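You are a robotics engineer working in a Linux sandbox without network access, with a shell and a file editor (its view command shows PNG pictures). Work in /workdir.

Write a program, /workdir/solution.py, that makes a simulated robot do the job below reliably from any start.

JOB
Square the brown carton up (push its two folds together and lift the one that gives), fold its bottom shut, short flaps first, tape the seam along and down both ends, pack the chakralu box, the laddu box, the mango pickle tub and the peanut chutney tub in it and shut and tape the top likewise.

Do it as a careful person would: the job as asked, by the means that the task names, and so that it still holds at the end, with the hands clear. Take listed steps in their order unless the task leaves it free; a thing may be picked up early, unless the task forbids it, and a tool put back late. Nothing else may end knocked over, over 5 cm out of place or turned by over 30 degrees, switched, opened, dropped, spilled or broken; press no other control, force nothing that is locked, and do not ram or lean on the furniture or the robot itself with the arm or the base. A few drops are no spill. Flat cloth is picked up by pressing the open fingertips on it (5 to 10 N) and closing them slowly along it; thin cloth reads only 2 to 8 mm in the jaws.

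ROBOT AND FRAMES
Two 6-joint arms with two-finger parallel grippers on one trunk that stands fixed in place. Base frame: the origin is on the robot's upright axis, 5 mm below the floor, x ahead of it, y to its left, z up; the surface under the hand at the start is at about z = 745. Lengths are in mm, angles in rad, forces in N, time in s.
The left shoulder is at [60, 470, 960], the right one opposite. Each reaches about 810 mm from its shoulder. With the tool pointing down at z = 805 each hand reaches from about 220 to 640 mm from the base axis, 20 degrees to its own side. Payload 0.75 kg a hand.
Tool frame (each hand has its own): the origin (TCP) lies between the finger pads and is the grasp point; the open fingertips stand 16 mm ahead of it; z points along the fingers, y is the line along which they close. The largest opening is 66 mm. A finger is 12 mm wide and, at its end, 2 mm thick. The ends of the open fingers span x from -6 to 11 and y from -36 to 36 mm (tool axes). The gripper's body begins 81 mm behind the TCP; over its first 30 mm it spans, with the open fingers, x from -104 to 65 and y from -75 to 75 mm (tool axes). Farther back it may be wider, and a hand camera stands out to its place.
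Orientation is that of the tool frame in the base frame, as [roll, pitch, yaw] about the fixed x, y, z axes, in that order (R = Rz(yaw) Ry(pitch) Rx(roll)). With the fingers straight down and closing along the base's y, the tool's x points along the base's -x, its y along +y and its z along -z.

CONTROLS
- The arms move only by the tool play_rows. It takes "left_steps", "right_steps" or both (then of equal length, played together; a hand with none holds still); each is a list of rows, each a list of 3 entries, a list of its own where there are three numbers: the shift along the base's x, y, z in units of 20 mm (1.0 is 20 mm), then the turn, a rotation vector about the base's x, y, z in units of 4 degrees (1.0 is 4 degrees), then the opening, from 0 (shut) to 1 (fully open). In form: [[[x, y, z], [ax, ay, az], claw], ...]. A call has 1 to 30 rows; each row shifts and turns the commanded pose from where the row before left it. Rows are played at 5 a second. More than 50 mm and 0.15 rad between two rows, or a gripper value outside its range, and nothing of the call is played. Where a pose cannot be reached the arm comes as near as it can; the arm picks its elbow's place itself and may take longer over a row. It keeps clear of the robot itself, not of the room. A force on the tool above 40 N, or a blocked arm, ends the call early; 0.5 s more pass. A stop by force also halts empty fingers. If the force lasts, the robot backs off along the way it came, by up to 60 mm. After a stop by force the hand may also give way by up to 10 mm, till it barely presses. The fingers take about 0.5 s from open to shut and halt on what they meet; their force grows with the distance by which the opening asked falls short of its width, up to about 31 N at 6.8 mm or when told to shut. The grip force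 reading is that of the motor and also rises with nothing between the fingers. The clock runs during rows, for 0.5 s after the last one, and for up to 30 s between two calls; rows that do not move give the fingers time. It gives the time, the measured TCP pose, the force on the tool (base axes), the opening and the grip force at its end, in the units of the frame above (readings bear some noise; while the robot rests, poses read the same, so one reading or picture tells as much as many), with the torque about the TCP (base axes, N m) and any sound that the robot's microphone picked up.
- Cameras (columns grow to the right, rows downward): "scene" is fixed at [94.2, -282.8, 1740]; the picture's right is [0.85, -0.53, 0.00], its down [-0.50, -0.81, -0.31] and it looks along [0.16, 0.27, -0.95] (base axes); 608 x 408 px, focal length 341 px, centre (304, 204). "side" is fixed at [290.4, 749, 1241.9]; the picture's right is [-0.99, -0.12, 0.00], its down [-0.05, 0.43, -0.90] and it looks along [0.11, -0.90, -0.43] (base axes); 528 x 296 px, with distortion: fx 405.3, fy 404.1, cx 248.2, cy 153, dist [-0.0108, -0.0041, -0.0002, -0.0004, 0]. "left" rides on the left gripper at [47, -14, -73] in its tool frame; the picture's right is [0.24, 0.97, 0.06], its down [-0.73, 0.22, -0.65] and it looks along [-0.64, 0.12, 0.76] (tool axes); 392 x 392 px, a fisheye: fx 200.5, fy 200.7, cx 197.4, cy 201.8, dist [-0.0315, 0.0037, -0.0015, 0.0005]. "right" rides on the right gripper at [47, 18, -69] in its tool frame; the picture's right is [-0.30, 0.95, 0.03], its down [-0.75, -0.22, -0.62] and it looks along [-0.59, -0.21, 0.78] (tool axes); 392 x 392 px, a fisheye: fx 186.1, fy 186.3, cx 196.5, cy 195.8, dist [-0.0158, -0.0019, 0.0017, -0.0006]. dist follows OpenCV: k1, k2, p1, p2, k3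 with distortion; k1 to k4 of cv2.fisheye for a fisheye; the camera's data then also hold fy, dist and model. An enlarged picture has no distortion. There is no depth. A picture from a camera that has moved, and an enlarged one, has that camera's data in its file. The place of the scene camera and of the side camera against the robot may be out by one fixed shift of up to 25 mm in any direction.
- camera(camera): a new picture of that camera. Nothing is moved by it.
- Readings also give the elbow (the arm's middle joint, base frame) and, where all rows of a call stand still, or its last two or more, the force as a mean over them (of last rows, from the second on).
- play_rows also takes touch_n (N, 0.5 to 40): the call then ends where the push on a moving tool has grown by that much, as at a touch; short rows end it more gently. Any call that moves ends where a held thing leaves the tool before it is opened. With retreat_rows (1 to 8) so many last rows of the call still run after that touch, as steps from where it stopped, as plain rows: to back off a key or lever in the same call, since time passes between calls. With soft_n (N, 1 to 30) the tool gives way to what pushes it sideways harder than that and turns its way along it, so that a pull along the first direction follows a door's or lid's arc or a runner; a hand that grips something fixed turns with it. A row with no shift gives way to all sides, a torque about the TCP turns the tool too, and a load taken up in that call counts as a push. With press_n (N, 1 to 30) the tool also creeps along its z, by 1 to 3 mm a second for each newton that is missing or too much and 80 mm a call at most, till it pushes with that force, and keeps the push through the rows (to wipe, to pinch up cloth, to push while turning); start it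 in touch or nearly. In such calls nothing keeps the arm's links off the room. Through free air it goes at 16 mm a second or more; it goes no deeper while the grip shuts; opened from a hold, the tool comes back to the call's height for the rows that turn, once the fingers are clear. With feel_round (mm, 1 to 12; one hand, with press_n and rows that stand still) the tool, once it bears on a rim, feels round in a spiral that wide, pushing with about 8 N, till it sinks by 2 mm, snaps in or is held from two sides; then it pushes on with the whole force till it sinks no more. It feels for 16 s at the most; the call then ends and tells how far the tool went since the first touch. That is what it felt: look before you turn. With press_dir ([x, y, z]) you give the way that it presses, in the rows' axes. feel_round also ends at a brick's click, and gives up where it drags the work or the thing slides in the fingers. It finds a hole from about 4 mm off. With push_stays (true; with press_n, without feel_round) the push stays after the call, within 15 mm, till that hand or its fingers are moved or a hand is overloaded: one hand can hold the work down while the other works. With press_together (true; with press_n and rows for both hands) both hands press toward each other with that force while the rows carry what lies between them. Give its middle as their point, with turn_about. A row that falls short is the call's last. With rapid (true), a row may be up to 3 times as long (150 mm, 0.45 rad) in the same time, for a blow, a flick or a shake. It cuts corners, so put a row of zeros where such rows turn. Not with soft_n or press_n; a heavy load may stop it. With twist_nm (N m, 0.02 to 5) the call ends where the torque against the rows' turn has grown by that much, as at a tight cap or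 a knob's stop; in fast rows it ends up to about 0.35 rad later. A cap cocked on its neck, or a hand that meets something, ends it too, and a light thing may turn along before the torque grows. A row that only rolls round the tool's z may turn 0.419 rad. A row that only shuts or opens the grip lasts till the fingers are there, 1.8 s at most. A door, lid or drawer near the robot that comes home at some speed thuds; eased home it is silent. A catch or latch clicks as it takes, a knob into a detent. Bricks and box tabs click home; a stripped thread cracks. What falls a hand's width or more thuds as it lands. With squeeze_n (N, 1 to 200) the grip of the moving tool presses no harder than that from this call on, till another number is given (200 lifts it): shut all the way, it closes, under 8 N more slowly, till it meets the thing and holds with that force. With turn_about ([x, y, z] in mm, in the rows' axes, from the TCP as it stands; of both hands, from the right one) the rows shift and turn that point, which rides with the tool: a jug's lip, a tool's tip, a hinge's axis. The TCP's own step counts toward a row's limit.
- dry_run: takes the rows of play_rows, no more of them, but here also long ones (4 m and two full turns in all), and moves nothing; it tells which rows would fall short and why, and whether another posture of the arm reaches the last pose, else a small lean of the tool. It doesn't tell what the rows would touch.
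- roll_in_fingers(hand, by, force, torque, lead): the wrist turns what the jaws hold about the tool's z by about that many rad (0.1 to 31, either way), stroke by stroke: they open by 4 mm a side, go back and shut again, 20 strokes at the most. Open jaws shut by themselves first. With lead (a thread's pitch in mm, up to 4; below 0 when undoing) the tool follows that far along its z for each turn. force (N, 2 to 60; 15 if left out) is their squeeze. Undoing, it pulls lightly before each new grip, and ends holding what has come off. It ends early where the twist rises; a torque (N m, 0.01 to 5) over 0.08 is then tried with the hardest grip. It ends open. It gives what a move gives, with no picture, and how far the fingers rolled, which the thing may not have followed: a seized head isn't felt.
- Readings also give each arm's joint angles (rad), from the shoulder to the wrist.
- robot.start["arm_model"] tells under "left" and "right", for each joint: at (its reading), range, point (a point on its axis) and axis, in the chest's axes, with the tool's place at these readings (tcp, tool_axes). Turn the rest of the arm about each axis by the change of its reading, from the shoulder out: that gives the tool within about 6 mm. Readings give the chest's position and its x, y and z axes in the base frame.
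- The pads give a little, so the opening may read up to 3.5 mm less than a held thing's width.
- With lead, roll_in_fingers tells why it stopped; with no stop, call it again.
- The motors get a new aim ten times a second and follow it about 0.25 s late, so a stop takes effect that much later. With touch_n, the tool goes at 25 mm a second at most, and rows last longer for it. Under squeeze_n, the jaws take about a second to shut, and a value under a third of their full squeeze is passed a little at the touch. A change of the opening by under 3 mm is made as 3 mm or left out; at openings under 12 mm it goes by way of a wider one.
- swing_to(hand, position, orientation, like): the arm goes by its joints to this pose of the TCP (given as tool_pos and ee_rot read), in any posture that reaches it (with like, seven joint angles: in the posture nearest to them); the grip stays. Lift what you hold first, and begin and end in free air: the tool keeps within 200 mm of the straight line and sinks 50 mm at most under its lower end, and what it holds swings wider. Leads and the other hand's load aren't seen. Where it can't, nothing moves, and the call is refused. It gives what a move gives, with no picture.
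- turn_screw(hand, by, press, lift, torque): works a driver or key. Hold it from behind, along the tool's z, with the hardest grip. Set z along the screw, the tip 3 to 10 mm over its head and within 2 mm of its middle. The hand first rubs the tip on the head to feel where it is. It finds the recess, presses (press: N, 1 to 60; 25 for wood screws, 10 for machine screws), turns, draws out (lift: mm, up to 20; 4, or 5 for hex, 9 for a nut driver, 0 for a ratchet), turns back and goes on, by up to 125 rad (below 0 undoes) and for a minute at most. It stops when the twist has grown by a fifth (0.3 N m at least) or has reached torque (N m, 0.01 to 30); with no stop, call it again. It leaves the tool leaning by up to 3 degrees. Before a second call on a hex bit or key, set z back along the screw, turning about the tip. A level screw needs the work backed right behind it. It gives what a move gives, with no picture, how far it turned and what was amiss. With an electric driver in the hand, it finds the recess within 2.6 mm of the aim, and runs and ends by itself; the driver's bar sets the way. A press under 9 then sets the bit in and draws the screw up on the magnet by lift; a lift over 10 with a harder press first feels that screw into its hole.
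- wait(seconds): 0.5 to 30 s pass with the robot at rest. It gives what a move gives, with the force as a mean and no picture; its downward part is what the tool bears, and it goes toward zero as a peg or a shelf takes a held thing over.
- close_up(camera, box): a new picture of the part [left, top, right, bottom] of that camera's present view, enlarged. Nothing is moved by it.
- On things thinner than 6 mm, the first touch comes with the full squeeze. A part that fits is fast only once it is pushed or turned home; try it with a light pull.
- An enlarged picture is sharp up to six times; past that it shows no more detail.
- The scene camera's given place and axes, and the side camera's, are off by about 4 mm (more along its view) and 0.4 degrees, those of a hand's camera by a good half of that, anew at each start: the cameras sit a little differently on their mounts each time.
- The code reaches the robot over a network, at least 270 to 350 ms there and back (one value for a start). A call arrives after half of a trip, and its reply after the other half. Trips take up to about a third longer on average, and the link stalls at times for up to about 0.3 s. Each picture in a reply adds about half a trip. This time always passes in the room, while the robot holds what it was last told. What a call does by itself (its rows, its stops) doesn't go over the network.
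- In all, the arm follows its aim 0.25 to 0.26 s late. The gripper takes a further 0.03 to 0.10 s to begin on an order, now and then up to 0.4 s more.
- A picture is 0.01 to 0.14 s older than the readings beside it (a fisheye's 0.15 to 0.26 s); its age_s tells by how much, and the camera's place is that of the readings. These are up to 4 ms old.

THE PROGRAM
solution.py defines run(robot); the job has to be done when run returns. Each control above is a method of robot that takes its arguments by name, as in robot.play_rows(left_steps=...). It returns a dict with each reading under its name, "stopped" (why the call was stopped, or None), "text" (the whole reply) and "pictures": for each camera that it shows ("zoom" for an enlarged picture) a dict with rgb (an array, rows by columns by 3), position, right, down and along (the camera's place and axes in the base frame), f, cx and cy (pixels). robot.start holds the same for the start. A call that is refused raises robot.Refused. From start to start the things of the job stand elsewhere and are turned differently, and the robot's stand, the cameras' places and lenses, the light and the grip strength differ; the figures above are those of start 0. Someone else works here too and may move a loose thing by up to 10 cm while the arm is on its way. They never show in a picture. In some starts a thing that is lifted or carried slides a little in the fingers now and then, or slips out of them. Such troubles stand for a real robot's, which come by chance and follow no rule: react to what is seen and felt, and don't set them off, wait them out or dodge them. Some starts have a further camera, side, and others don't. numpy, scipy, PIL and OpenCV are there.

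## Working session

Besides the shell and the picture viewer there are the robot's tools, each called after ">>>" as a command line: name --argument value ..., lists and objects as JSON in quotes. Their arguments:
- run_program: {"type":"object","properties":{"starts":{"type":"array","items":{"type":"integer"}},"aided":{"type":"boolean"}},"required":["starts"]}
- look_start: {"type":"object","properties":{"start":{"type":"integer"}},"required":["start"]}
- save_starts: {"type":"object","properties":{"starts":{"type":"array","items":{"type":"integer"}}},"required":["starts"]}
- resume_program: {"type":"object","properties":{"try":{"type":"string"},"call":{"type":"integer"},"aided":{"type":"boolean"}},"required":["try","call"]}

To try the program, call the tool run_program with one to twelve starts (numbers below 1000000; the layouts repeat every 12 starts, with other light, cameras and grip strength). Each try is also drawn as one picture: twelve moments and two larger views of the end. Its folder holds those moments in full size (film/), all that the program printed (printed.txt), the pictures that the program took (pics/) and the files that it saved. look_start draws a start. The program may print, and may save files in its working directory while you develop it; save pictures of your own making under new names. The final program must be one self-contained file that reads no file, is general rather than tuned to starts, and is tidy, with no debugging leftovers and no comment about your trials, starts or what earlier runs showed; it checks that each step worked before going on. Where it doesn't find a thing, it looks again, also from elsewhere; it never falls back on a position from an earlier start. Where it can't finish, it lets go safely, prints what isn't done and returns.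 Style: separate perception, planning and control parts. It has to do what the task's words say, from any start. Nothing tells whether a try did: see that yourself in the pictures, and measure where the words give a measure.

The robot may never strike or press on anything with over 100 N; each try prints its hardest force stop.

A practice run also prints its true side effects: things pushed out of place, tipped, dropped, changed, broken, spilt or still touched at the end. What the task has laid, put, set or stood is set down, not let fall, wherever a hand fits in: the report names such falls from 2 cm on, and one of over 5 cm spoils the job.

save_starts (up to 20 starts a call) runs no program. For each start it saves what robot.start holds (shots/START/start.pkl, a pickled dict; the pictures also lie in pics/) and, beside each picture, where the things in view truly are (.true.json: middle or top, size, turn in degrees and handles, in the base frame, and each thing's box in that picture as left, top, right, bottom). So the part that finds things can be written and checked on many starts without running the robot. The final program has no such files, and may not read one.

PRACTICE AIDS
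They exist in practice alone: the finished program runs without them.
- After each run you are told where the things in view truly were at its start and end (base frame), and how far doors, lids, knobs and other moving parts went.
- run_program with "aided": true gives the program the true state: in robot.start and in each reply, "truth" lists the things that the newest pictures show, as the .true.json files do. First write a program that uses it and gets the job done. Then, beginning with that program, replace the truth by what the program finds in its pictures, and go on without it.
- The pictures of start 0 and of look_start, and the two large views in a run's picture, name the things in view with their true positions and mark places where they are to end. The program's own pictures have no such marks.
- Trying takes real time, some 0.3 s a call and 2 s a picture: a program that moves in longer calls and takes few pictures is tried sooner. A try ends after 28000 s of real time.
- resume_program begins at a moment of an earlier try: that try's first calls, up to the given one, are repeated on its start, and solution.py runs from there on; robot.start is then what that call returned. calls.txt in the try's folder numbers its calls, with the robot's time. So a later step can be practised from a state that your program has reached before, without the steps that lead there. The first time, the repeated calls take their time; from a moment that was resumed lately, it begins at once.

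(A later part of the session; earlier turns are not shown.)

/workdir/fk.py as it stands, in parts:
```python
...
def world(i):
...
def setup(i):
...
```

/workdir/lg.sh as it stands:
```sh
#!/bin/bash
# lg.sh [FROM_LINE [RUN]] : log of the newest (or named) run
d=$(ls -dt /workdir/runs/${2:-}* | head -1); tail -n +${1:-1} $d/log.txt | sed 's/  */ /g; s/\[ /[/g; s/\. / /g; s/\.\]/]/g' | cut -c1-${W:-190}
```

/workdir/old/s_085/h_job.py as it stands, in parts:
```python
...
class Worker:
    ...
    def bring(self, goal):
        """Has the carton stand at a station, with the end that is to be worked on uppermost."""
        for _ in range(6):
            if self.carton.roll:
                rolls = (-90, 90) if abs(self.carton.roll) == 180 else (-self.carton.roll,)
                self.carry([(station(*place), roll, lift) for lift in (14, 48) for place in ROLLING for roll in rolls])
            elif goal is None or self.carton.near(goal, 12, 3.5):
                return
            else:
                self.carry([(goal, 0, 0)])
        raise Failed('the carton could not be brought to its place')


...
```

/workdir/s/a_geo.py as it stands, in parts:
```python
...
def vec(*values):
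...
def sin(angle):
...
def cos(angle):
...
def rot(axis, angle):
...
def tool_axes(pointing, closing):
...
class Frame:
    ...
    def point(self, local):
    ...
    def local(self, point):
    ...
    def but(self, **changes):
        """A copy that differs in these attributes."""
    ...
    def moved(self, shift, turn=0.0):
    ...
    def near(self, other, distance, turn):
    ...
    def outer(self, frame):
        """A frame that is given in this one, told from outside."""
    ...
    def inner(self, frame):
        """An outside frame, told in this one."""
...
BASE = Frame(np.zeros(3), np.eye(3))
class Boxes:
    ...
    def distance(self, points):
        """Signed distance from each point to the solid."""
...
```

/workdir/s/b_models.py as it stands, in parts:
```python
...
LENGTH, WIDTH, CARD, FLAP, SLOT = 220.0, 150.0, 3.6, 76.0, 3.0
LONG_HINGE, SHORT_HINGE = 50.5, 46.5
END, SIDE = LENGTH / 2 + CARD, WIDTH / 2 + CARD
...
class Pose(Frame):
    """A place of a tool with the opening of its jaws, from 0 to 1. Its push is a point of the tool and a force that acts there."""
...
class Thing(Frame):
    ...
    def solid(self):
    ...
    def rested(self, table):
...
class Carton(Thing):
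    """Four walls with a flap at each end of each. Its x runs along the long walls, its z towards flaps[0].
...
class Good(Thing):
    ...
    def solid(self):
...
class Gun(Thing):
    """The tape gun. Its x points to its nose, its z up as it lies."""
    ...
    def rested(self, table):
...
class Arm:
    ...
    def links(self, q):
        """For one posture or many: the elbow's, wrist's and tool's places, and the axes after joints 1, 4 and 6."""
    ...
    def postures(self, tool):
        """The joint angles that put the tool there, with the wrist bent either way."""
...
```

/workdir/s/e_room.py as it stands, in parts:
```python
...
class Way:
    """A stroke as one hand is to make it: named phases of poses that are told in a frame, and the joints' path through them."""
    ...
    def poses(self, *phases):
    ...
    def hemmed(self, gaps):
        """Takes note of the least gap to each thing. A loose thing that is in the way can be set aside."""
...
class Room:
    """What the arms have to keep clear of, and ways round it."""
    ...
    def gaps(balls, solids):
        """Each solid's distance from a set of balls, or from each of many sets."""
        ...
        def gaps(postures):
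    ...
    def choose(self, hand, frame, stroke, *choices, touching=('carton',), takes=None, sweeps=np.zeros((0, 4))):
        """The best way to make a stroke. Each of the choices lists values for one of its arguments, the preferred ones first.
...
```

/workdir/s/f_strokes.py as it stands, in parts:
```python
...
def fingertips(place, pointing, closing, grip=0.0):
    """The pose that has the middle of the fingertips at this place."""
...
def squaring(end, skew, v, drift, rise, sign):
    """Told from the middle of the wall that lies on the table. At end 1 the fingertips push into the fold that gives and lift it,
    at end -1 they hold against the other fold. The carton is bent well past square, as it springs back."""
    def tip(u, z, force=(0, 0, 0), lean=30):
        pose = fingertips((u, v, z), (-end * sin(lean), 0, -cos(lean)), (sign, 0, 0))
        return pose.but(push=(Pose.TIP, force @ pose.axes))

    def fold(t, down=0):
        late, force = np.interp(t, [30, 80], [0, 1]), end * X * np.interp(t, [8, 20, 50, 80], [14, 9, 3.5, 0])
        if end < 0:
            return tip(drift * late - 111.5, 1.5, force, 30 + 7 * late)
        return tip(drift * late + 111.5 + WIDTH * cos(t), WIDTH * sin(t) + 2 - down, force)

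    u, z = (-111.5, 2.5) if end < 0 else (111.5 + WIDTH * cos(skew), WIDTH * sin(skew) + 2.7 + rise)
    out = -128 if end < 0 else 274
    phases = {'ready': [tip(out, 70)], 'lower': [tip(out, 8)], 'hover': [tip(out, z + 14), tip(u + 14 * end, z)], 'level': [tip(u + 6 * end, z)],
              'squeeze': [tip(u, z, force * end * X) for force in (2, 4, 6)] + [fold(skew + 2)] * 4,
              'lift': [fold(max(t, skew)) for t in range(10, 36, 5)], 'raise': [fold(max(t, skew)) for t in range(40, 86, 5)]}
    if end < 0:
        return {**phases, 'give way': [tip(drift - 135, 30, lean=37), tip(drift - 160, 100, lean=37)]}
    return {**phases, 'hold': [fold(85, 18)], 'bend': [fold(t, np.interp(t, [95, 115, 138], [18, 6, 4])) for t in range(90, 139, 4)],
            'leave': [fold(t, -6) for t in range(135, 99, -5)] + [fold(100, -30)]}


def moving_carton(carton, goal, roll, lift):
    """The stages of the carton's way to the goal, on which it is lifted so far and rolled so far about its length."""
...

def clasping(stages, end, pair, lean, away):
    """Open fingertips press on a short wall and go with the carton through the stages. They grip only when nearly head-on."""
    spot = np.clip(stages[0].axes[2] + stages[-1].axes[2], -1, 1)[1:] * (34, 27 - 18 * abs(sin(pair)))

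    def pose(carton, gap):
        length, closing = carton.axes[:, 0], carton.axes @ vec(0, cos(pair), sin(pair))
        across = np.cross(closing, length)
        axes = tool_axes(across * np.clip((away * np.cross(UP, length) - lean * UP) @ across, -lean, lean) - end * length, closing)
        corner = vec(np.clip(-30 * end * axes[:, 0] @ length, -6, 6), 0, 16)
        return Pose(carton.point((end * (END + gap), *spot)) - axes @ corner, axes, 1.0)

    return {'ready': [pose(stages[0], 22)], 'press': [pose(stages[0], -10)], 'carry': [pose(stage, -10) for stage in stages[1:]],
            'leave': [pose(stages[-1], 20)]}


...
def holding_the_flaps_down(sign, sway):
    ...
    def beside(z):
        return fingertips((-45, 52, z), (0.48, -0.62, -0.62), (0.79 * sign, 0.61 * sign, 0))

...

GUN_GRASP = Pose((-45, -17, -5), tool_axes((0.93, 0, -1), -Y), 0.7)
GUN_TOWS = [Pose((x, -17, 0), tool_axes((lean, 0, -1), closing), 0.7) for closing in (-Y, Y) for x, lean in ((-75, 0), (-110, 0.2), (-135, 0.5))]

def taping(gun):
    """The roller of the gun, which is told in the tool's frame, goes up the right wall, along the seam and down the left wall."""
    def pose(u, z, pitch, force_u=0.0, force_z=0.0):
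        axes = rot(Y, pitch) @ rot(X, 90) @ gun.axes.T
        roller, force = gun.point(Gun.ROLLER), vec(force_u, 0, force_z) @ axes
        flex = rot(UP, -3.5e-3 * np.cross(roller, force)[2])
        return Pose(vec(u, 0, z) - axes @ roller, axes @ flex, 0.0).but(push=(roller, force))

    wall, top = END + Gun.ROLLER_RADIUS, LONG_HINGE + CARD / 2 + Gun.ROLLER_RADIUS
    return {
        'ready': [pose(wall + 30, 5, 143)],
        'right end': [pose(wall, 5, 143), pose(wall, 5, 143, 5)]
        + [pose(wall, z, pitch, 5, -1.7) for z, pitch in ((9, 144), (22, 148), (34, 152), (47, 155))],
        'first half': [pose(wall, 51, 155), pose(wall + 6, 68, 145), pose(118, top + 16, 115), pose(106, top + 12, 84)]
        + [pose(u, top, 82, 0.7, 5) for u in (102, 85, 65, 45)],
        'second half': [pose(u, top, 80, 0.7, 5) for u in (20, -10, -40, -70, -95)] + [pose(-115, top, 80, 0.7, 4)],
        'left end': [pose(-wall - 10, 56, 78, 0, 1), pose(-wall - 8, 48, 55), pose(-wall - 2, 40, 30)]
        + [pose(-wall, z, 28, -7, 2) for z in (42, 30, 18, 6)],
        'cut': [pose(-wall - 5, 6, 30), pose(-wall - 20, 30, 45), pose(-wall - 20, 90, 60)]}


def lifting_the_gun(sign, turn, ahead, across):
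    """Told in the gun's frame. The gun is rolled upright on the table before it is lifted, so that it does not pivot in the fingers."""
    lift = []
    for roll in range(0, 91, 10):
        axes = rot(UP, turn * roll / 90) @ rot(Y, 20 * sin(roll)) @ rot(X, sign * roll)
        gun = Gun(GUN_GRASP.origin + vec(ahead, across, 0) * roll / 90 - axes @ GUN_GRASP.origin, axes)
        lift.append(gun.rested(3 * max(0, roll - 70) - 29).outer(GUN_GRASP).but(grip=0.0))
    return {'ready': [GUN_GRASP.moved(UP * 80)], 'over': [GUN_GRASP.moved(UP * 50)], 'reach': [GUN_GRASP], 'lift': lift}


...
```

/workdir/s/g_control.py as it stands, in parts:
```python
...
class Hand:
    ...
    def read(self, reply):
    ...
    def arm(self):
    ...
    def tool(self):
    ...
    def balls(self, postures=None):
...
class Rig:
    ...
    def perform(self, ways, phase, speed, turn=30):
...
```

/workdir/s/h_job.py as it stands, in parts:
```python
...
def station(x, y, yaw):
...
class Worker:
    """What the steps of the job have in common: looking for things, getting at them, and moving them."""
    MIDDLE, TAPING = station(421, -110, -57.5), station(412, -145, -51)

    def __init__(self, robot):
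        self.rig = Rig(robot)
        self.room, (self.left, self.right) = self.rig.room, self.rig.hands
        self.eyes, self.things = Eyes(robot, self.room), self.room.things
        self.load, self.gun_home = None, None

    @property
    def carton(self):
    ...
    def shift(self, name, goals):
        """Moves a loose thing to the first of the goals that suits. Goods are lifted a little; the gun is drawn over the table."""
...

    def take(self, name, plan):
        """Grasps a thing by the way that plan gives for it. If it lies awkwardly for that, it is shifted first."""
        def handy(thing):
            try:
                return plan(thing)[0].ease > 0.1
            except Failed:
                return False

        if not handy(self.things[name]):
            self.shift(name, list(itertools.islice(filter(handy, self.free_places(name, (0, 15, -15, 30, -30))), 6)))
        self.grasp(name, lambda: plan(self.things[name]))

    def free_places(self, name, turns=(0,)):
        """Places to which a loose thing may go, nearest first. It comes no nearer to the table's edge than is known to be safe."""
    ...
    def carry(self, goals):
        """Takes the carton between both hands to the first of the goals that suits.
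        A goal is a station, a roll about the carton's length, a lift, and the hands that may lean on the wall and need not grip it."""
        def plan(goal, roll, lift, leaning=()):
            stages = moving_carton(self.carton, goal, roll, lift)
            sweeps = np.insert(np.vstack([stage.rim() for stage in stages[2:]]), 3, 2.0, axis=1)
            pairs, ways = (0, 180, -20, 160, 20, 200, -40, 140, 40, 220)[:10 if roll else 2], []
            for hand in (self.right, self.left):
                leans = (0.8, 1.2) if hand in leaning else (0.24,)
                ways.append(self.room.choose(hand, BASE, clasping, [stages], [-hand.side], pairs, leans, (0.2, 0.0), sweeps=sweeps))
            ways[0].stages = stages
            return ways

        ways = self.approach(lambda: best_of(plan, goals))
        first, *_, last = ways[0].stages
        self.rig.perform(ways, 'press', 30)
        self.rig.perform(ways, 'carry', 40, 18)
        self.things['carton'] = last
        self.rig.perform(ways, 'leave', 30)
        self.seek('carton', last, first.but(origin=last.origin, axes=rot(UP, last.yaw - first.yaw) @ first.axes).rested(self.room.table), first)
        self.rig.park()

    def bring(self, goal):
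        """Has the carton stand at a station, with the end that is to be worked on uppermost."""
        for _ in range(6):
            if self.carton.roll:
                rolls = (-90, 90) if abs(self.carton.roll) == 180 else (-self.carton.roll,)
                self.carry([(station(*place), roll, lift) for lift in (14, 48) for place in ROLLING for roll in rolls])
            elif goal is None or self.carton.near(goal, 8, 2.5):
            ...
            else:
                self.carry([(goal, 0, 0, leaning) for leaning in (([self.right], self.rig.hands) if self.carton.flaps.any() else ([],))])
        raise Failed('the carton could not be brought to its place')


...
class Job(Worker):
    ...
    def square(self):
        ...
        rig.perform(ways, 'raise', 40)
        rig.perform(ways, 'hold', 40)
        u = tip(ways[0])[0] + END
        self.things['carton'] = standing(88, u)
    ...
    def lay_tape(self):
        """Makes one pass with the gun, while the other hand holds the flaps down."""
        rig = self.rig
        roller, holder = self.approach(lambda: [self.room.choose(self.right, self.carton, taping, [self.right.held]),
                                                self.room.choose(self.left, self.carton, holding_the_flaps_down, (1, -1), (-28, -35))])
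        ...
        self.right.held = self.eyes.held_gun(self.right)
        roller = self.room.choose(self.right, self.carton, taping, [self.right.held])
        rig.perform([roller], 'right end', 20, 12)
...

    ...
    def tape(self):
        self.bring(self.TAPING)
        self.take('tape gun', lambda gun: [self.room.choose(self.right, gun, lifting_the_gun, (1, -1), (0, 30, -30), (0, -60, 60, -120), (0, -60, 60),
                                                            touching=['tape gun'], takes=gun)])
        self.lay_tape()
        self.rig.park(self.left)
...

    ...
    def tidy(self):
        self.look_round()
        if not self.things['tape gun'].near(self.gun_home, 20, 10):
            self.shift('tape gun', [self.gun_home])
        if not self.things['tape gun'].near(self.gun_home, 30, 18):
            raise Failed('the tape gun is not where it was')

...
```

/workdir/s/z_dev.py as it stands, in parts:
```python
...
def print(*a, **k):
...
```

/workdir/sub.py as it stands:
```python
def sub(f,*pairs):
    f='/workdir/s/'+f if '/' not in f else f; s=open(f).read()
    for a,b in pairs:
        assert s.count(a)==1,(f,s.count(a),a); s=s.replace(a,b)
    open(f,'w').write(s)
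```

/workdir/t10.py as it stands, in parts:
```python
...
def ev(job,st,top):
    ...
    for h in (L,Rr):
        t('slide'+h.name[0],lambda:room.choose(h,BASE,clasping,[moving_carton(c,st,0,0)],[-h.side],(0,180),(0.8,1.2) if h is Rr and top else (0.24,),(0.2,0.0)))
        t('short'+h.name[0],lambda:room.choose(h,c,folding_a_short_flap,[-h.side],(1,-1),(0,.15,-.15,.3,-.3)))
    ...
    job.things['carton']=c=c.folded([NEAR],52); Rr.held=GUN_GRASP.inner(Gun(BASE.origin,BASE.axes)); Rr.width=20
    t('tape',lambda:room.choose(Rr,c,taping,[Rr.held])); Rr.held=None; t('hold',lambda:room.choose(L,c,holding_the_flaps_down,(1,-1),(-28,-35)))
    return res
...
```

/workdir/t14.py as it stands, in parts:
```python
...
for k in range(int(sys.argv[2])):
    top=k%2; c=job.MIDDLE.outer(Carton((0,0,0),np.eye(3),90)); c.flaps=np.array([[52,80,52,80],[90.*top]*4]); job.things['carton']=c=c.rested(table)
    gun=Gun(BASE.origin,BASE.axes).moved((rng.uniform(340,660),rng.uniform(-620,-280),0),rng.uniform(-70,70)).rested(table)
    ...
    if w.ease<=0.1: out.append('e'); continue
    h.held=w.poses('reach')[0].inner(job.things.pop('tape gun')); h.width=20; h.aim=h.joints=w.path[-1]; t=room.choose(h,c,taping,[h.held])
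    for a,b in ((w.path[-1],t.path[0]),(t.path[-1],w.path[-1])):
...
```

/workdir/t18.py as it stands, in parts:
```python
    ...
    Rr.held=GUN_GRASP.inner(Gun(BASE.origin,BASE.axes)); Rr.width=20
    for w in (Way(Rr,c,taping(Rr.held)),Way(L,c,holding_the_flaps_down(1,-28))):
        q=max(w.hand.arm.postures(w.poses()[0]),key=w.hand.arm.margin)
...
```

```bash
cd /workdir && python3 - <<'E'
from sub import sub
s=open('s/f_strokes.py').read(); a=s.index('def taping(gun):'); b=s.index('def lifting_the_gun')
s=s[:a]+'''def taping(gun, force):
    """The roller of the gun, which is told in the tool's frame, goes up the right wall, along the seam and down the left wall.
    On the walls it halts again and again to press the tape on."""
    def pose(u, z, pitch, force_u=0.0, force_z=0.0):
        axes, roller = rot(Y, pitch) @ rot(X, 90) @ gun.axes.T, gun.point(Gun.ROLLER)
        return Pose(vec(u, 0, z + 1.2 * abs(force_u)) - axes @ roller, axes, 0.0).but(push=(roller, vec(force_u, 0, force_z) @ axes))

    def along_wall(end, pitch, heights):
        presses = [pose(end * wall, z, pitch, end * force * share) for z in heights for share in (0.5, 1, 1, 1, 1, 1)]
        return [pose(end * wall, heights[0], pitch), *presses, pose(end * wall, heights[-1], pitch)]

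    wall, top = END + Gun.ROLLER_RADIUS, LONG_HINGE + CARD / 2 + Gun.ROLLER_RADIUS
    return {'ready': [pose(wall + 22, 8, 138)], 'right end': along_wall(1, 140, (7, 19, 31, 43)),
            'first half': [pose(wall + 8, 60, 135), pose(118, top + 16, 112), pose(106, top + 12, 84)] + [pose(u, top, 82, 0.7, 5) for u in (102, 102, 102, 75, 45)],
            'second half': [pose(u, top, 80, 0.7, 5) for u in (20, -10, -40, -70, -102, -102, -102)],
            'left end': [pose(-110, top + 3, 78), pose(-wall - 4, top + 2, 55), pose(-wall - 8, 48, 32)] + along_wall(-1, 26, (42, 30, 18, 6)),
            'cut': [pose(-wall - 8, 8, 30), pose(-wall - 20, 30, 45), pose(-wall - 20, 130, 70)]}


'''+s[b:]
open('s/f_strokes.py','w').write(s)
sub('f_strokes.py',("tool_axes((0.93, 0, -1), -Y)","tool_axes((0.8, 0, -1), -Y)"),("Pose((-45, -17, -5)","Pose((-44, -17, -5)"),
("def clasping(stages, end, pair, lean, away):","def clasping(stages, end, height, pair, lean, away):"),("(34, 27 - 18 * abs(sin(pair)))","(34, height - 18 * abs(sin(pair)))"))
sub('h_job.py',("station(412, -145, -51)","station(400, -178, -51)"),("clasping, [stages], [-hand.side], pairs","clasping, [stages], [-hand.side], [27 if roll else 41], pairs"),
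("[self.room.choose(self.right, self.carton, taping, [self.right.held]),","[self.room.choose(self.right, self.carton, taping, [self.right.held], [force]),"),
("roller = self.room.choose(self.right, self.carton, taping, [self.right.held])","roller = self.room.choose(self.right, self.carton, taping, [self.right.held], [force])"),
('''holds the flaps down."""
        rig = self.rig''','''holds the flaps down."""
        rig, force = self.rig, 5.0 + self.tried % 3'''))
E
sed -i 's/taping,\[Rr.held\])/taping,[Rr.held],[5])/' t10.py t13.py; sed -i 's/taping,\[h.held\])/taping,[h.held],[5])/; s/job.MIDDLE/job.TAPING/' t14.py; sed -i 's/taping(Rr.held)/taping(Rr.held,5)/' t18.py; sed -i 's/\[-h.side\],(0,180),(0.8,1.2) if h is Rr and top/[-h.side],[41],(0,180),(0.8,1.2) if h is Rr and (top or st.yaw>-55)/' t10.py
python3 t10.py "[(400,-178,-51),(408,-178,-51),(392,-178,-51),(400,-186,-51),(400,-170,-53.5),(400,-178,-48.5),(405,-110,-57.5),(410,-110,-60)]" | sed -E 's/ [bt](wedge|near|far|shortl)\([^)]*\)//g'; python3 t18.py 400,-178,-51;  python3 t10.py "[(405,-110,-57.5),(410,-110,-60),(410,-95,-62),(410,-80,-65)]"
```

```text
400 -178 -51 res 1.30 1.09 tslidel(-9 -9.00 9.0)
408 -178 -51 res 1.27 1.05 bhold(12 0.10 0.9) tslidel(-9 -9.00 9.0) thold(12 0.10 0.7)
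392 -178 -51 res 1.32 1.11 tslidel(-9 -9.00 9.0)
400 -186 -51 res 1.41 1.19 bhold(12 0.10 0.9) tslidel(-9 -9.00 9.0) thold(12 0.10 0.7)
400 -170 -53.5 res 0.86 0.68 tslidel(-9 -9.00 9.0) thold(12 0.12 0.8)
400 -178 -48.5 res 1.14 0.93 tslidel(-9 -9.00 9.0)
405 -110 -57.5 res 9.00 9.00 btape(-9 -9.00 9.0) ttape(-9 -9.00 9.0)
410 -110 -60 res 9.00 9.00 btape(-9 -9.00 9.0) ttape(-9 -9.00 9.0)
0 ready [-13, 34, 81, 70, 74, -56] res 1.4; 0 right end [-12, 30, 83, 70, 75, -52] res 1.8; 0 first half [35, -11, 107, -3, 32, -6] res 5.2; 0 second half [63, -6, 101, -38, 44, 38] res 4.7; 0 left end [92, 38, 78, -76, 82, 46] res 1.3; 0 cut [77, 4, 79, -45, 66, 36] res 3.8; 
0 ready [57, 29, 84, 79, 20, -88] res 2.4; 0 hold [57, 40, 88, 119, 22, -131] res 2.1; 0 give way [47, 55, 49, 53, 55, -81] res 0.9; 0 leave [47, 52, 43, 48, 62, -71] res 1.0; 
1 ready [-13, 41, 83, 73, 71, -65] res 1.2; 1 right end [-12, 37, 87, 73, 71, -62] res 1.5; 1 first half [35, -8, 118, -5, 18, -4] res 5.0; 1 second half [63, -3, 112, -50, 33, 54] res 4.6; 1 left end [92, 45, 79, -77, 80, 55] res 1.1; 1 cut [77, 4, 93, -51, 56, 48] res 3.8; 
1 ready [57, 36, 88, 108, 21, -119] res 2.2; 1 hold [57, 50, 87, 133, 27, -146] res 1.8; 1 give way [47, 63, 50, 58, 50, -89] res 0.8; 1 leave [47, 56, 49, 53, 55, -81] res 0.9; 
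405 -110 -57.5 res 9.00 9.00 btape(-9 -9.00 9.0) ttape(-9 -9.00 9.0)
410 -110 -60 res 9.00 9.00 btape(-9 -9.00 9.0) ttape(-9 -9.00 9.0)
410 -95 -62 res 9.00 9.00 btape(-9 -9.00 9.0) ttape(-9 -9.00 9.0)
410 -80 -65 res 9.00 9.00 btape(-9 -9.00 9.0) ttape(-9 -9.00 9.0)
```

```bash
cd /workdir && python3 - <<'E'
from sub import sub
sub('f_strokes.py',("(0.48, -0.62, -0.62), (0.79 * sign, 0.61 * sign, 0))","(0.58, -0.58, -0.57), (sign, sign, 0))"),("fingertips((-45, 52, z)","fingertips((-45, 54, z)"))
E
python3 t13.py "[(400,-178,-51)]" | sed -E 's/(, [0-9]+)\1+/\1/g'; python3 - <<'E'
from t10 import *
r,job=setup(8); W,table=world(8); room=job.room; room.table=table; L,Rr=job.left,job.right
c=job.TAPING.outer(Carton((0,0,0),np.eye(3),90)); c.flaps=np.array([[52,80,52,80],[90.]*4]); job.things['carton']=c=c.rested(table)
for lean in (0.24,0.5,0.8):
    w=Way(L,BASE,clasping(moving_carton(c,job.TAPING,0,0),-1,41,0,lean,0.2))
    print([np.degrees(q).round().tolist() for q in L.arm.postures(w.poses()[0])],L.arm.links(L.arm.postures(w.poses()[0])[0])[1].round())
try: room.choose(L,BASE,clasping,[moving_carton(c,job.TAPING,0,0)],[-1],[41],(0,180),(0.24,),(0.2,0.0))
except Failed as e: print(e)
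Rr.held=GUN_GRASP.inner(Gun(BASE.origin,BASE.axes)); Rr.width=20
w=room.choose(Rr,c,taping,[Rr.held],[5]); k=np.abs(w.path[:,4]).argmin(); print(np.degrees(w.path[k-6:k+7:2]).round().astype(int).tolist()); print(room.choose(L,c,holding_the_flaps_down,(1,-1),(-28,-35)).ease)
E
```

```text
0 hold [154, 127, 97] give [100, 83] beside [59, 36, 21, 23, 12, 20, 21, 20, 16, 17] {}
1 hold [154, 127, 97] give [100, 83] beside [59, 36, 21, 23, 12, 20, 21, 20, 16, 17] {}
[[72.0, 45.0, 107.0, -153.0, 50.0, 167.0], [72.0, 45.0, 107.0, 27.0, -50.0, -13.0]] [182.  92. 869.]
[[71.0, 39.0, 105.0, -143.0, 31.0, 156.0], [71.0, 39.0, 105.0, 37.0, -31.0, -24.0]] [191.  80. 916.]
[[70.0, 36.0, 100.0, -109.0, 16.0, 122.0], [70.0, 36.0, 100.0, 71.0, -16.0, -58.0]] [206.  61. 955.]
the left hand has no room or reach for clasping[({'stand': -3}, 0.35)]
[[22, -6, 114, 26, 23, -40], [24, -6, 116, 20, 19, -35], [27, -7, 117, 15, 19, -28], [32, -8, 118, 2, 18, -12], [38, -8, 118, -16, 18, 8], [45, -8, 118, -31, 21, 25], [50, -7, 117, -39, 24, 36]]
0.2016505498076091
```

```bash
cd /workdir && python3 - <<'E'
from sub import sub
sub('f_strokes.py',("(0.58, -0.58, -0.57), (sign, sign, 0))","(0.54, -0.6, -0.58), (0.6 * sign, 0.54 * sign, 0))"),("fingertips((-45, 54, z)","fingertips((-45, 55, z)"))
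sub('h_job.py',("""        A goal is a station, a roll about the carton's length, a lift, and the hands that may lean on the wall and need not grip it.\"\"\"
        def plan(goal, roll, lift, leaning=()):""","""        A goal is a station, a roll about the carton's length, and a lift.\"\"\"
        def plan(goal, roll, lift):"""),
("                leans = (0.8, 1.2) if hand in leaning else (0.24,)\n","                leans = (0.24,) if roll else (0.8, 1.2) if hand is self.right and self.carton.flaps.any() else (0.24, 0.3)\n"),
("self.carry([(goal, 0, 0, leaning) for leaning in (([self.right], self.rig.hands) if self.carton.flaps.any() else ([],))])","self.carry([(goal, 0, 0)])"))
E
python3 t13.py "[(400,-178,-51)]" | sed -E 's/(, [0-9]+)\1+/\1/g'; (python3 fk.py 0 1 2 3 4 5 > /tmp/a.txt 2>&1) & python3 fk.py 6 7 8 9 10 11 > /tmp/b.txt 2>&1; wait; cat /tmp/a.txt /tmp/b.txt | grep -v "shifted.*\(square\|pack\)" | cut -c1-210
```

```text
0 hold [154, 127, 97] give [100, 83] beside [60, 37, 22, 23, 24, 25, 18, 25, 26, 27, 26, 21, 23] {}
1 hold [154, 127, 97] give [100, 83] beside [60, 37, 22, 23, 24, 25, 18, 25, 26, 27, 26, 21, 23] {}
== layout 0
   shifted laddu box [318. 220.] [348. 272.] 0 for turn the carton over
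   tape the top ['press', 'carry'] r  ease 0.34 l {'stand': 4} ease 0.35 [ 421. -110.] -58 0 0s
    calls 566 robot time 1921 cpu 17
== layout 1
   shifted peanut chutney tub [ 375. -293.] [ 375. -443.] 0 for tape the bottom
Trying to tape the top: the left hand has no room or reach for clasping[({'stand': 0}, 0.35)].
FAILED    calls 487 robot time 1611 cpu 9
== layout 2
   tape the top ['press', 'carry'] r  ease 0.34 l {'stand': 2} ease 0.35 [ 421. -110.] -58 0 0s
   shifted tape gun [ 479. -451.] [ 419. -451.] 0 for put the tape gun back
    calls 573 robot time 1907 cpu 9
== layout 3
   pack the peanut chutney tub ['over', 'reach'] l {'carton': 4} ease 0.12 [407.  80.] -86 0 0s
Trying to tape the top: the left hand has no room or reach for clasping[({'stand': 0}, 0.35)].
FAILED    calls 523 robot time 1738 cpu 13
== layout 4
   shifted tape gun [ 542. -364.] [ 512. -416.] 0 for tape the bottom
   tape the top ['press', 'carry'] r  ease 0.33 l {'stand': 1} ease 0.35 [ 421. -110.] -58 0 0s
Trying to put the tape gun back: the right hand has no room or reach for shifting[({'carton': -17}, 0.35)].
FAILED    calls 556 robot time 1899 cpu 14
== layout 5
   tape the bottom ['over', 'reach'] r {'carton': 4} ease 0.35 [ 421. -110.] -58 0 2s
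   shifted mango pickle tub [ 372. -268.] [ 372. -388.] 0 for tape the bottom
   shifted peanut chutney tub [ 465. -295.] [ 465. -385.] 0 for tape the bottom
   shifted tape gun [ 726. -307.] [ 700. -292.] -30 for tape the bottom
   tape the top ['press', 'carry'] r  ease 0.33 l {'stand': 0} ease 0.35 [ 421. -110.] -58 0 0s
   shifted tape gun [ 700. -292.] [ 726. -307.] 30 for put the tape gun back
    calls 616 robot time 2005 cpu 28
== layout 6
   square the carton up ['over', 'reach'] r {'peanut': 4} ease 0.35 [423.  -1.] -113 90 0s
   tape the bottom ['press', 'carry'] r {'tape': 4} ease 0.35 l {'tape': 4} ease 0.35 [ 421. -110.] -58 0 0s
   shifted tape gun [ 550. -310.] [ 628. -355.] 0 for turn the carton over
   tape the top ['press', 'carry'] r  ease 0.34 l {'stand': 4} ease 0.35 [ 421. -110.] -58 0 0s
   shifted tape gun [ 628. -355.] [ 550. -310.] 0 for put the tape gun back
    calls 600 robot time 1984 cpu 16
== layout 7
   tape the top ['press', 'carry'] r  ease 0.33 l {'stand': 1} ease 0.35 [ 421. -110.] -58 0 0s
    calls 575 robot time 1974 cpu 17
== layout 8
   shifted tape gun [ 678. -332.] [ 678. -332.] 30 for tape the bottom
Trying to tape the top: the left hand has no room or reach for clasping[({'stand': -1}, 0.35)].
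FAILED    calls 482 robot time 1591 cpu 22
== layout 9
Trying to tape the bottom: the right hand has no room or reach for shifting[({'carton': -17}, np.float64(0.28))].
FAILED    calls 218 robot time 697 cpu 17
== layout 10
   shifted chakralu box [413. 253.] [413. 313.] 0 for turn the carton over
   tape the top ['press', 'carry'] r  ease 0.33 l {'stand': 0} ease 0.35 [ 421. -110.] -58 0 0s
    calls 555 robot time 1858 cpu 10
== layout 11
   tape the top ['press', 'carry'] r  ease 0.34 l {'stand': 2} ease 0.35 [ 421. -110.] -57 0 0s
    calls 551 robot time 1878 cpu 12
```

```bash
cd /workdir && python3 - <<'E'
from t10 import *
r,job=setup(8); W,table=world(8); room=job.room; room.table=table; L,Rr=job.left,job.right; print([round(world(i)[1]) for i in range(12)])
for x in (400,408):
  st=station(x,-178,-51); c=st.outer(Carton((0,0,0),np.eye(3),90)); c.flaps=np.array([[52,80,52,80],[90.]*4]); job.things['carton']=c=c.rested(table)
  for lean in (0.24,0.3,0.36):
   for pair in (0,180):
    w=Way(L,BASE,clasping(moving_carton(c,st,0,0),-1,41,pair,lean,0.2)); q=L.arm.postures(w.poses()[-1])[0]; b=L.arm.balls(q,66)[0]; d=room.STAND.distance(b[:,:3])-b[:,3]
    print(x,lean,pair,[(round(d[k]),L.arm.tool(q).local(b[k,:3]).round().astype(int).tolist(),b[k].round().astype(int).tolist()) for k in d.argsort()[:2]])
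E
```

```text
[745, 736, 741, 736, 739, 738, 744, 739, 731, 735, 738, 742]
400 0.24 0 [(-3, [0, 0, -155], [210, 56, 858, 35]), (-2, [0, 0, -195], [186, 86, 868, 35])]
400 0.24 180 [(-3, [0, 0, -155], [210, 56, 858, 35]), (-2, [0, 0, -195], [186, 86, 868, 35])]
400 0.3 0 [(-1, [14, -61, -87], [203, -31, 835, 16]), (6, [0, 0, -155], [212, 54, 868, 35])]
400 0.3 180 [(-1, [-14, 61, -87], [203, -31, 835, 16]), (6, [0, 0, -155], [212, 54, 868, 35])]
400 0.36 0 [(0, [14, -61, -87], [203, -32, 840, 16]), (14, [0, 0, -155], [213, 52, 877, 35])]
400 0.36 180 [(0, [-14, 61, -87], [203, -32, 840, 16]), (6, [-76, 8, -121], [211, 43, 794, 17])]
408 0.24 0 [(-2, [0, 0, -195], [194, 86, 868, 35]), (3, [0, 0, -155], [218, 56, 858, 35])]
408 0.24 180 [(-2, [0, 0, -195], [194, 86, 868, 35]), (3, [0, 0, -155], [218, 56, 858, 35])]
408 0.3 0 [(7, [14, -61, -87], [211, -31, 835, 16]), (10, [0, 0, -195], [196, 84, 879, 35])]
408 0.3 180 [(7, [-14, 61, -87], [211, -31, 835, 16]), (10, [0, 0, -195], [196, 84, 879, 35])]
408 0.36 0 [(8, [14, -61, -87], [211, -32, 840, 16]), (18, [0, 0, -155], [221, 52, 877, 35])]
408 0.36 180 [(8, [-14, 61, -87], [211, -32, 840, 16]), (14, [-76, 8, -121], [219, 43, 794, 17])]
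```

```bash
cd /workdir && python3 - <<'E'
from sub import sub
sub('h_job.py',("station(400, -178, -51)","station(410, -176, -51.5)"),
('''    def take(self, name, plan):
        """Grasps a thing by the way that plan gives for it. If it lies awkwardly for that, it is shifted first."""
        def handy(thing):
            try:
                return plan(thing)[0].ease > 0.1
            except Failed:
                return False

        if not handy(self.things[name]):
            self.shift(name, list(itertools.islice(filter(handy, self.free_places(name, (0, 15, -15, 30, -30))), 6)))
        self.grasp''','''    def make_handy(self, name, plan, carton):
        """Shifts a thing if it lies awkwardly for the way that plan gives for it, with the carton standing so."""
        def handy(thing):
            try:
                way, = plan(thing)
            except Failed:
                return False
            way.hemmed(Room.gaps(way.swept, {'carton': carton.solid()}))
            return way.ease > 0.1 and way.gap > 3

        if not handy(self.things[name]):
            self.shift(name, list(itertools.islice(filter(handy, self.free_places(name, (0, 15, -15, 30, -30))), 6)))

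    def take(self, name, plan):
        self.make_handy(name, plan, self.carton)
        self.grasp'''),
('''        self.bring(self.TAPING)
        self.take('tape gun', lambda gun: [self.room.choose(self.right, gun, lifting_the_gun, (1, -1), (0, 30, -30), (0, -60, 60, -120), (0, -60, 60),
                                                            touching=['tape gun'], takes=gun)])
''','''        def lifting(gun):
            return [self.room.choose(self.right, gun, lifting_the_gun, (1, -1), (0, 30, -30), (0, -60, 60, -120), (0, -60, 60), touching=['tape gun'], takes=gun)]

        self.make_handy('tape gun', lifting, self.carton.but(origin=self.TAPING.origin, axes=self.TAPING.axes).rested(self.room.table))
        self.bring(self.TAPING)
        self.take('tape gun', lifting)
'''),
("""        if not self.things['tape gun'].near(self.gun_home, 20, 10):
            self.shift(""","""        if not self.things['tape gun'].near(self.gun_home, 20, 10):
            self.bring(self.MIDDLE)
            self.shift("""))
E
(python3 fk.py 0 1 2 3 4 5 > /tmp/a.txt 2>&1) & python3 fk.py 6 7 8 9 10 11 > /tmp/b.txt 2>&1; wait; cat /tmp/a.txt /tmp/b.txt | grep -v "shifted.*\(square\|pack\)" | cut -c1-210
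```

```text
== layout 0
   shifted tape gun [ 429. -516.] [ 429. -516.] 15 for tape the bottom
   shifted laddu box [318. 220.] [348. 272.] 0 for turn the carton over
   shifted tape gun [ 429. -516.] [ 429. -516.] -15 for put the tape gun back
    calls 608 robot time 2024 cpu 19
== layout 1
   shifted peanut chutney tub [ 375. -293.] [ 375. -443.] 0 for tape the bottom
    calls 560 robot time 1893 cpu 13
== layout 2
   shifted tape gun [ 479. -451.] [ 419. -451.] 0 for put the tape gun back
    calls 585 robot time 1943 cpu 9
== layout 3
   pack the peanut chutney tub ['over', 'reach'] l {'carton': 4} ease 0.12 [407.  80.] -86 0 0s
    calls 598 robot time 2018 cpu 16
== layout 4
   shifted tape gun [ 542. -364.] [ 557. -390.] 30 for tape the bottom
   shifted tape gun [ 557. -390.] [ 542. -364.] -30 for put the tape gun back
    calls 582 robot time 1971 cpu 56
== layout 5
   shifted tape gun [ 726. -307.] [ 700. -292.] -30 for tape the bottom
   tape the bottom ['over', 'reach'] r {'carton': 4} ease 0.35 [ 421. -110.] -58 0 2s
   shifted mango pickle tub [ 372. -268.] [ 372. -388.] 0 for tape the bottom
   shifted peanut chutney tub [ 465. -295.] [ 465. -385.] 0 for tape the bottom
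   shifted tape gun [ 700. -292.] [ 726. -307.] 30 for put the tape gun back
    calls 629 robot time 2049 cpu 29
== layout 6
   square the carton up ['over', 'reach'] r {'peanut': 4} ease 0.35 [423.  -1.] -113 90 0s
   shifted tape gun [ 550. -310.] [ 550. -310.] -15 for tape the bottom
   shifted tape gun [ 550. -310.] [ 640. -310.] 0 for turn the carton over
   shifted tape gun [ 640. -310.] [ 550. -310.] 15 for put the tape gun back
    calls 631 robot time 2062 cpu 15
== layout 7
    calls 575 robot time 1973 cpu 15
== layout 8
   shifted tape gun [ 678. -332.] [ 723. -410.] 15 for tape the bottom
   shifted tape gun [ 723. -410.] [ 723. -410.] 15 for tape the bottom
   shifted tape gun [ 723. -410.] [ 678. -332.] -30 for put the tape gun back
    calls 600 robot time 1987 cpu 58
== layout 9
   shifted tape gun [ 560. -366.] [ 605. -444.] 0 for tape the bottom
   shifted tape gun [ 605. -444.] [ 560. -366.] 0 for put the tape gun back
    calls 584 robot time 1946 cpu 56
== layout 10
   shifted chakralu box [413. 253.] [413. 313.] 0 for turn the carton over
    calls 557 robot time 1857 cpu 10
== layout 11
    calls 554 robot time 1887 cpu 14
```

```bash
cd /workdir && python3 - <<'E'
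from sub import sub
sub('h_job.py',("""        if not self.things['tape gun'].near(self.gun_home, 20, 10):
            self.bring""","""        if not self.things['tape gun'].near(self.gun_home, 25, 17):
            self.bring"""),("near(self.gun_home, 30, 18)","near(self.gun_home, 35, 22)"))
E
for r in 088_start36 088_start37 088_start38 088_start39 088_start40 088_start41 088_start44 085_start8; do echo $r; ./lg.sh 0 $r | grep -E "^#[0-9]+ (hold r|bend r|leave r)" | head -3 | sed -E 's/\[0, 0, 0, 0\]//; s/\[[-0-9, ]*,[-0-9, ]*\]//' | cut -c1-110; done; python3 - <<'E'
import glob
print(sorted(glob.glob('/workdir/runs/088_start41/film/*'))[:14])
E
```

```text
088_start36
#152 leave r [1.4 -0.1 0.7] F8 w66
#182 hold r [-4 2.9 19.4] F34 w0 | c [362 -74 824] -92 90 tip -1 sk 86 
#185 bend r [-1.1 5.4 12.6] F16 w0 | c [366 -12 801] -93 90 tip 0 sk 135 
088_start37
#215 hold r [-6.7 1.8 18.7] F26 w0 | c [401 6 815] -104 90 tip -0 sk 88 
#218 bend r [-4.6 2.2 13.1] F17 w0 | c [416 69 792] -104 90 tip 0 sk 135 
#221 leave r [-0.7 0.9 -0.9] F7 w0 | c [399 12 815] -104 90 tip -0 sk 88 
088_start38
#162 leave r [0.6 0.3 0.7] F8 w47
#194 hold r [-4 3 19.3] F20 w0 | c [447 -3 820] -81 90 tip -0 sk 86 
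#197 bend r [1.2 5.7 12.3] F18 w0 | c [439 57 797] -81 90 tip 0 sk 135 
088_start39
#188 hold r [-6.6 0.1 18.7] F29 w0 | c [388 -141 818] -111 90 tip -1 sk 87 
#192 bend r [-3.2 2.1 12.3] F19 w0 | c [410 -83 794] -111 90 tip 0 sk 135 
#195 leave r [0.9 -1.4 -0.2] F7 w0 | c [388 -138 817] -111 90 tip 0 sk 88 
088_start40
#173 hold r [-2 3.7 19.1] F25 w0 | c [412 -11 817] -72 90 tip -0 sk 86 
#176 bend r [0.7 5.9 12.1] F18 w0 | c [393 49 795] -72 90 tip -0 sk 135 
#179 leave r [1 -0.5 -2.8] F7 w0 | c [409 -2 817] -73 90 tip 0 sk 88 
088_start41
#182 hold r [-1.4 1.6 19 ] F22 w0 | c [478 16 817] -81 90 tip -0 sk 86 
#185 bend r [1.6 3.9 11.6] F21 w0 | c [470 77 795] -81 90 tip 0 sk 135 
#188 leave r [3 -0.9 -1.4] F7 w0 | c [476 8 829] -81 90 tip 11 sk 106 
088_start44
#149 leave r [1.3 -0.2 -0.5] F7 w66
#180 hold r [-5.6 0.7 19.3] F33 w0 | c [403 -25 810] -88 90 tip -0 sk 87 
#183 bend r [-1 4.7 11.4] F22 w0 | c [404 38 788] -88 90 tip 0 sk 135 
085_start8
#153 leave r [1.2 -0.7 0.1] F7 w66
#167 hold r [-6.6 0.7 19.1] F29 w0 | c [402 -21 810] -87 90 tip -0 sk 87 
#170 bend r [-0.6 5 18.5] F25 w0 | c [405 43 788] -88 90 tip -0 sk 135 
['/workdir/runs/088_start41/film/00_0s.png', '/workdir/runs/088_start41/film/01_29s.png', '/workdir/runs/088_start41/film/02_56s.png', '/workdir/runs/088_start41/film/03_82s.png', '/workdir/runs/088_start41/film/04_111s.png', '/workdir/runs/088_start41/film/05_145s.png', '/workdir/runs/088_start41/film/06_171s.png', '/workdir/runs/088_start41/film/07_213s.png', '/workdir/runs/088_start41/film/08_268s.png', '/workdir/runs/088_start41/film/09_332s.png', '/workdir/runs/088_start41/film/10_441s.png', '/workdir/runs/088_start41/film/11_543s.png']
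```

```bash
cd /workdir && python3 - <<'E'
from sub import sub
sub('f_strokes.py',("""    u, z = (-111.5, 2.5) if end < 0""","""    def astride(t, down):  # shut fingertips would be pinched in the fold, whose groove closes as it is bent
        return tip(drift + 130 + WIDTH * cos(t) - 40 * sin(150 - t) / sin(t), WIDTH * sin(t) - 3 - down).but(grip=0.6)

    u, z = (-111.5, 2.5) if end < 0"""),
("""    return {**phases, 'hold': [fold(85, 18)], 'bend': [fold(t, np.interp(t, [95, 115, 138], [18, 6, 4])) for t in range(90, 139, 4)],
            'leave': [fold(t, -6) for t in range(135, 99, -5)] + [fold(100, -30)]}""",
"""    return {**phases, 'straddle': [fold(85, 13).moved(17 * X).but(grip=0.6)] * 2 + [astride(85, -7)] * 2, 'hold': [astride(85, 15)],
            'bend': [astride(t, np.interp(t, [95, 115, 138], [16, 9, 5])) for t in range(90, 139, 4)],
            'leave': [astride(t, -3) for t in range(135, 89, -5)] + [astride(86, -40)]}"""))
sub('h_job.py',("""        rig.perform(ways, 'hold', 40)
        u = tip""","""        rig.perform(ways, 'straddle', 30)
        rig.perform(ways, 'hold', 40)
        u = tip"""))
E
(python3 fk.py 0 2 4 > /tmp/a.txt 2>&1) & python3 fk.py 5 8 7 > /tmp/b.txt 2>&1; wait; cat /tmp/a.txt /tmp/b.txt | grep -v "shifted" | cut -c1-210; ./b.sh "turn the"
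```

```text
== layout 0
    calls 582 robot time 1955 cpu 19
== layout 2
    calls 586 robot time 1946 cpu 9
== layout 4
    calls 583 robot time 1974 cpu 52
== layout 5
   tape the bottom ['over', 'reach'] r {'carton': 4} ease 0.35 [ 421. -110.] -58 0 2s
    calls 630 robot time 2052 cpu 28
== layout 8
    calls 601 robot time 1990 cpu 54
== layout 7
    calls 576 robot time 1977 cpu 14
1959 lines
```

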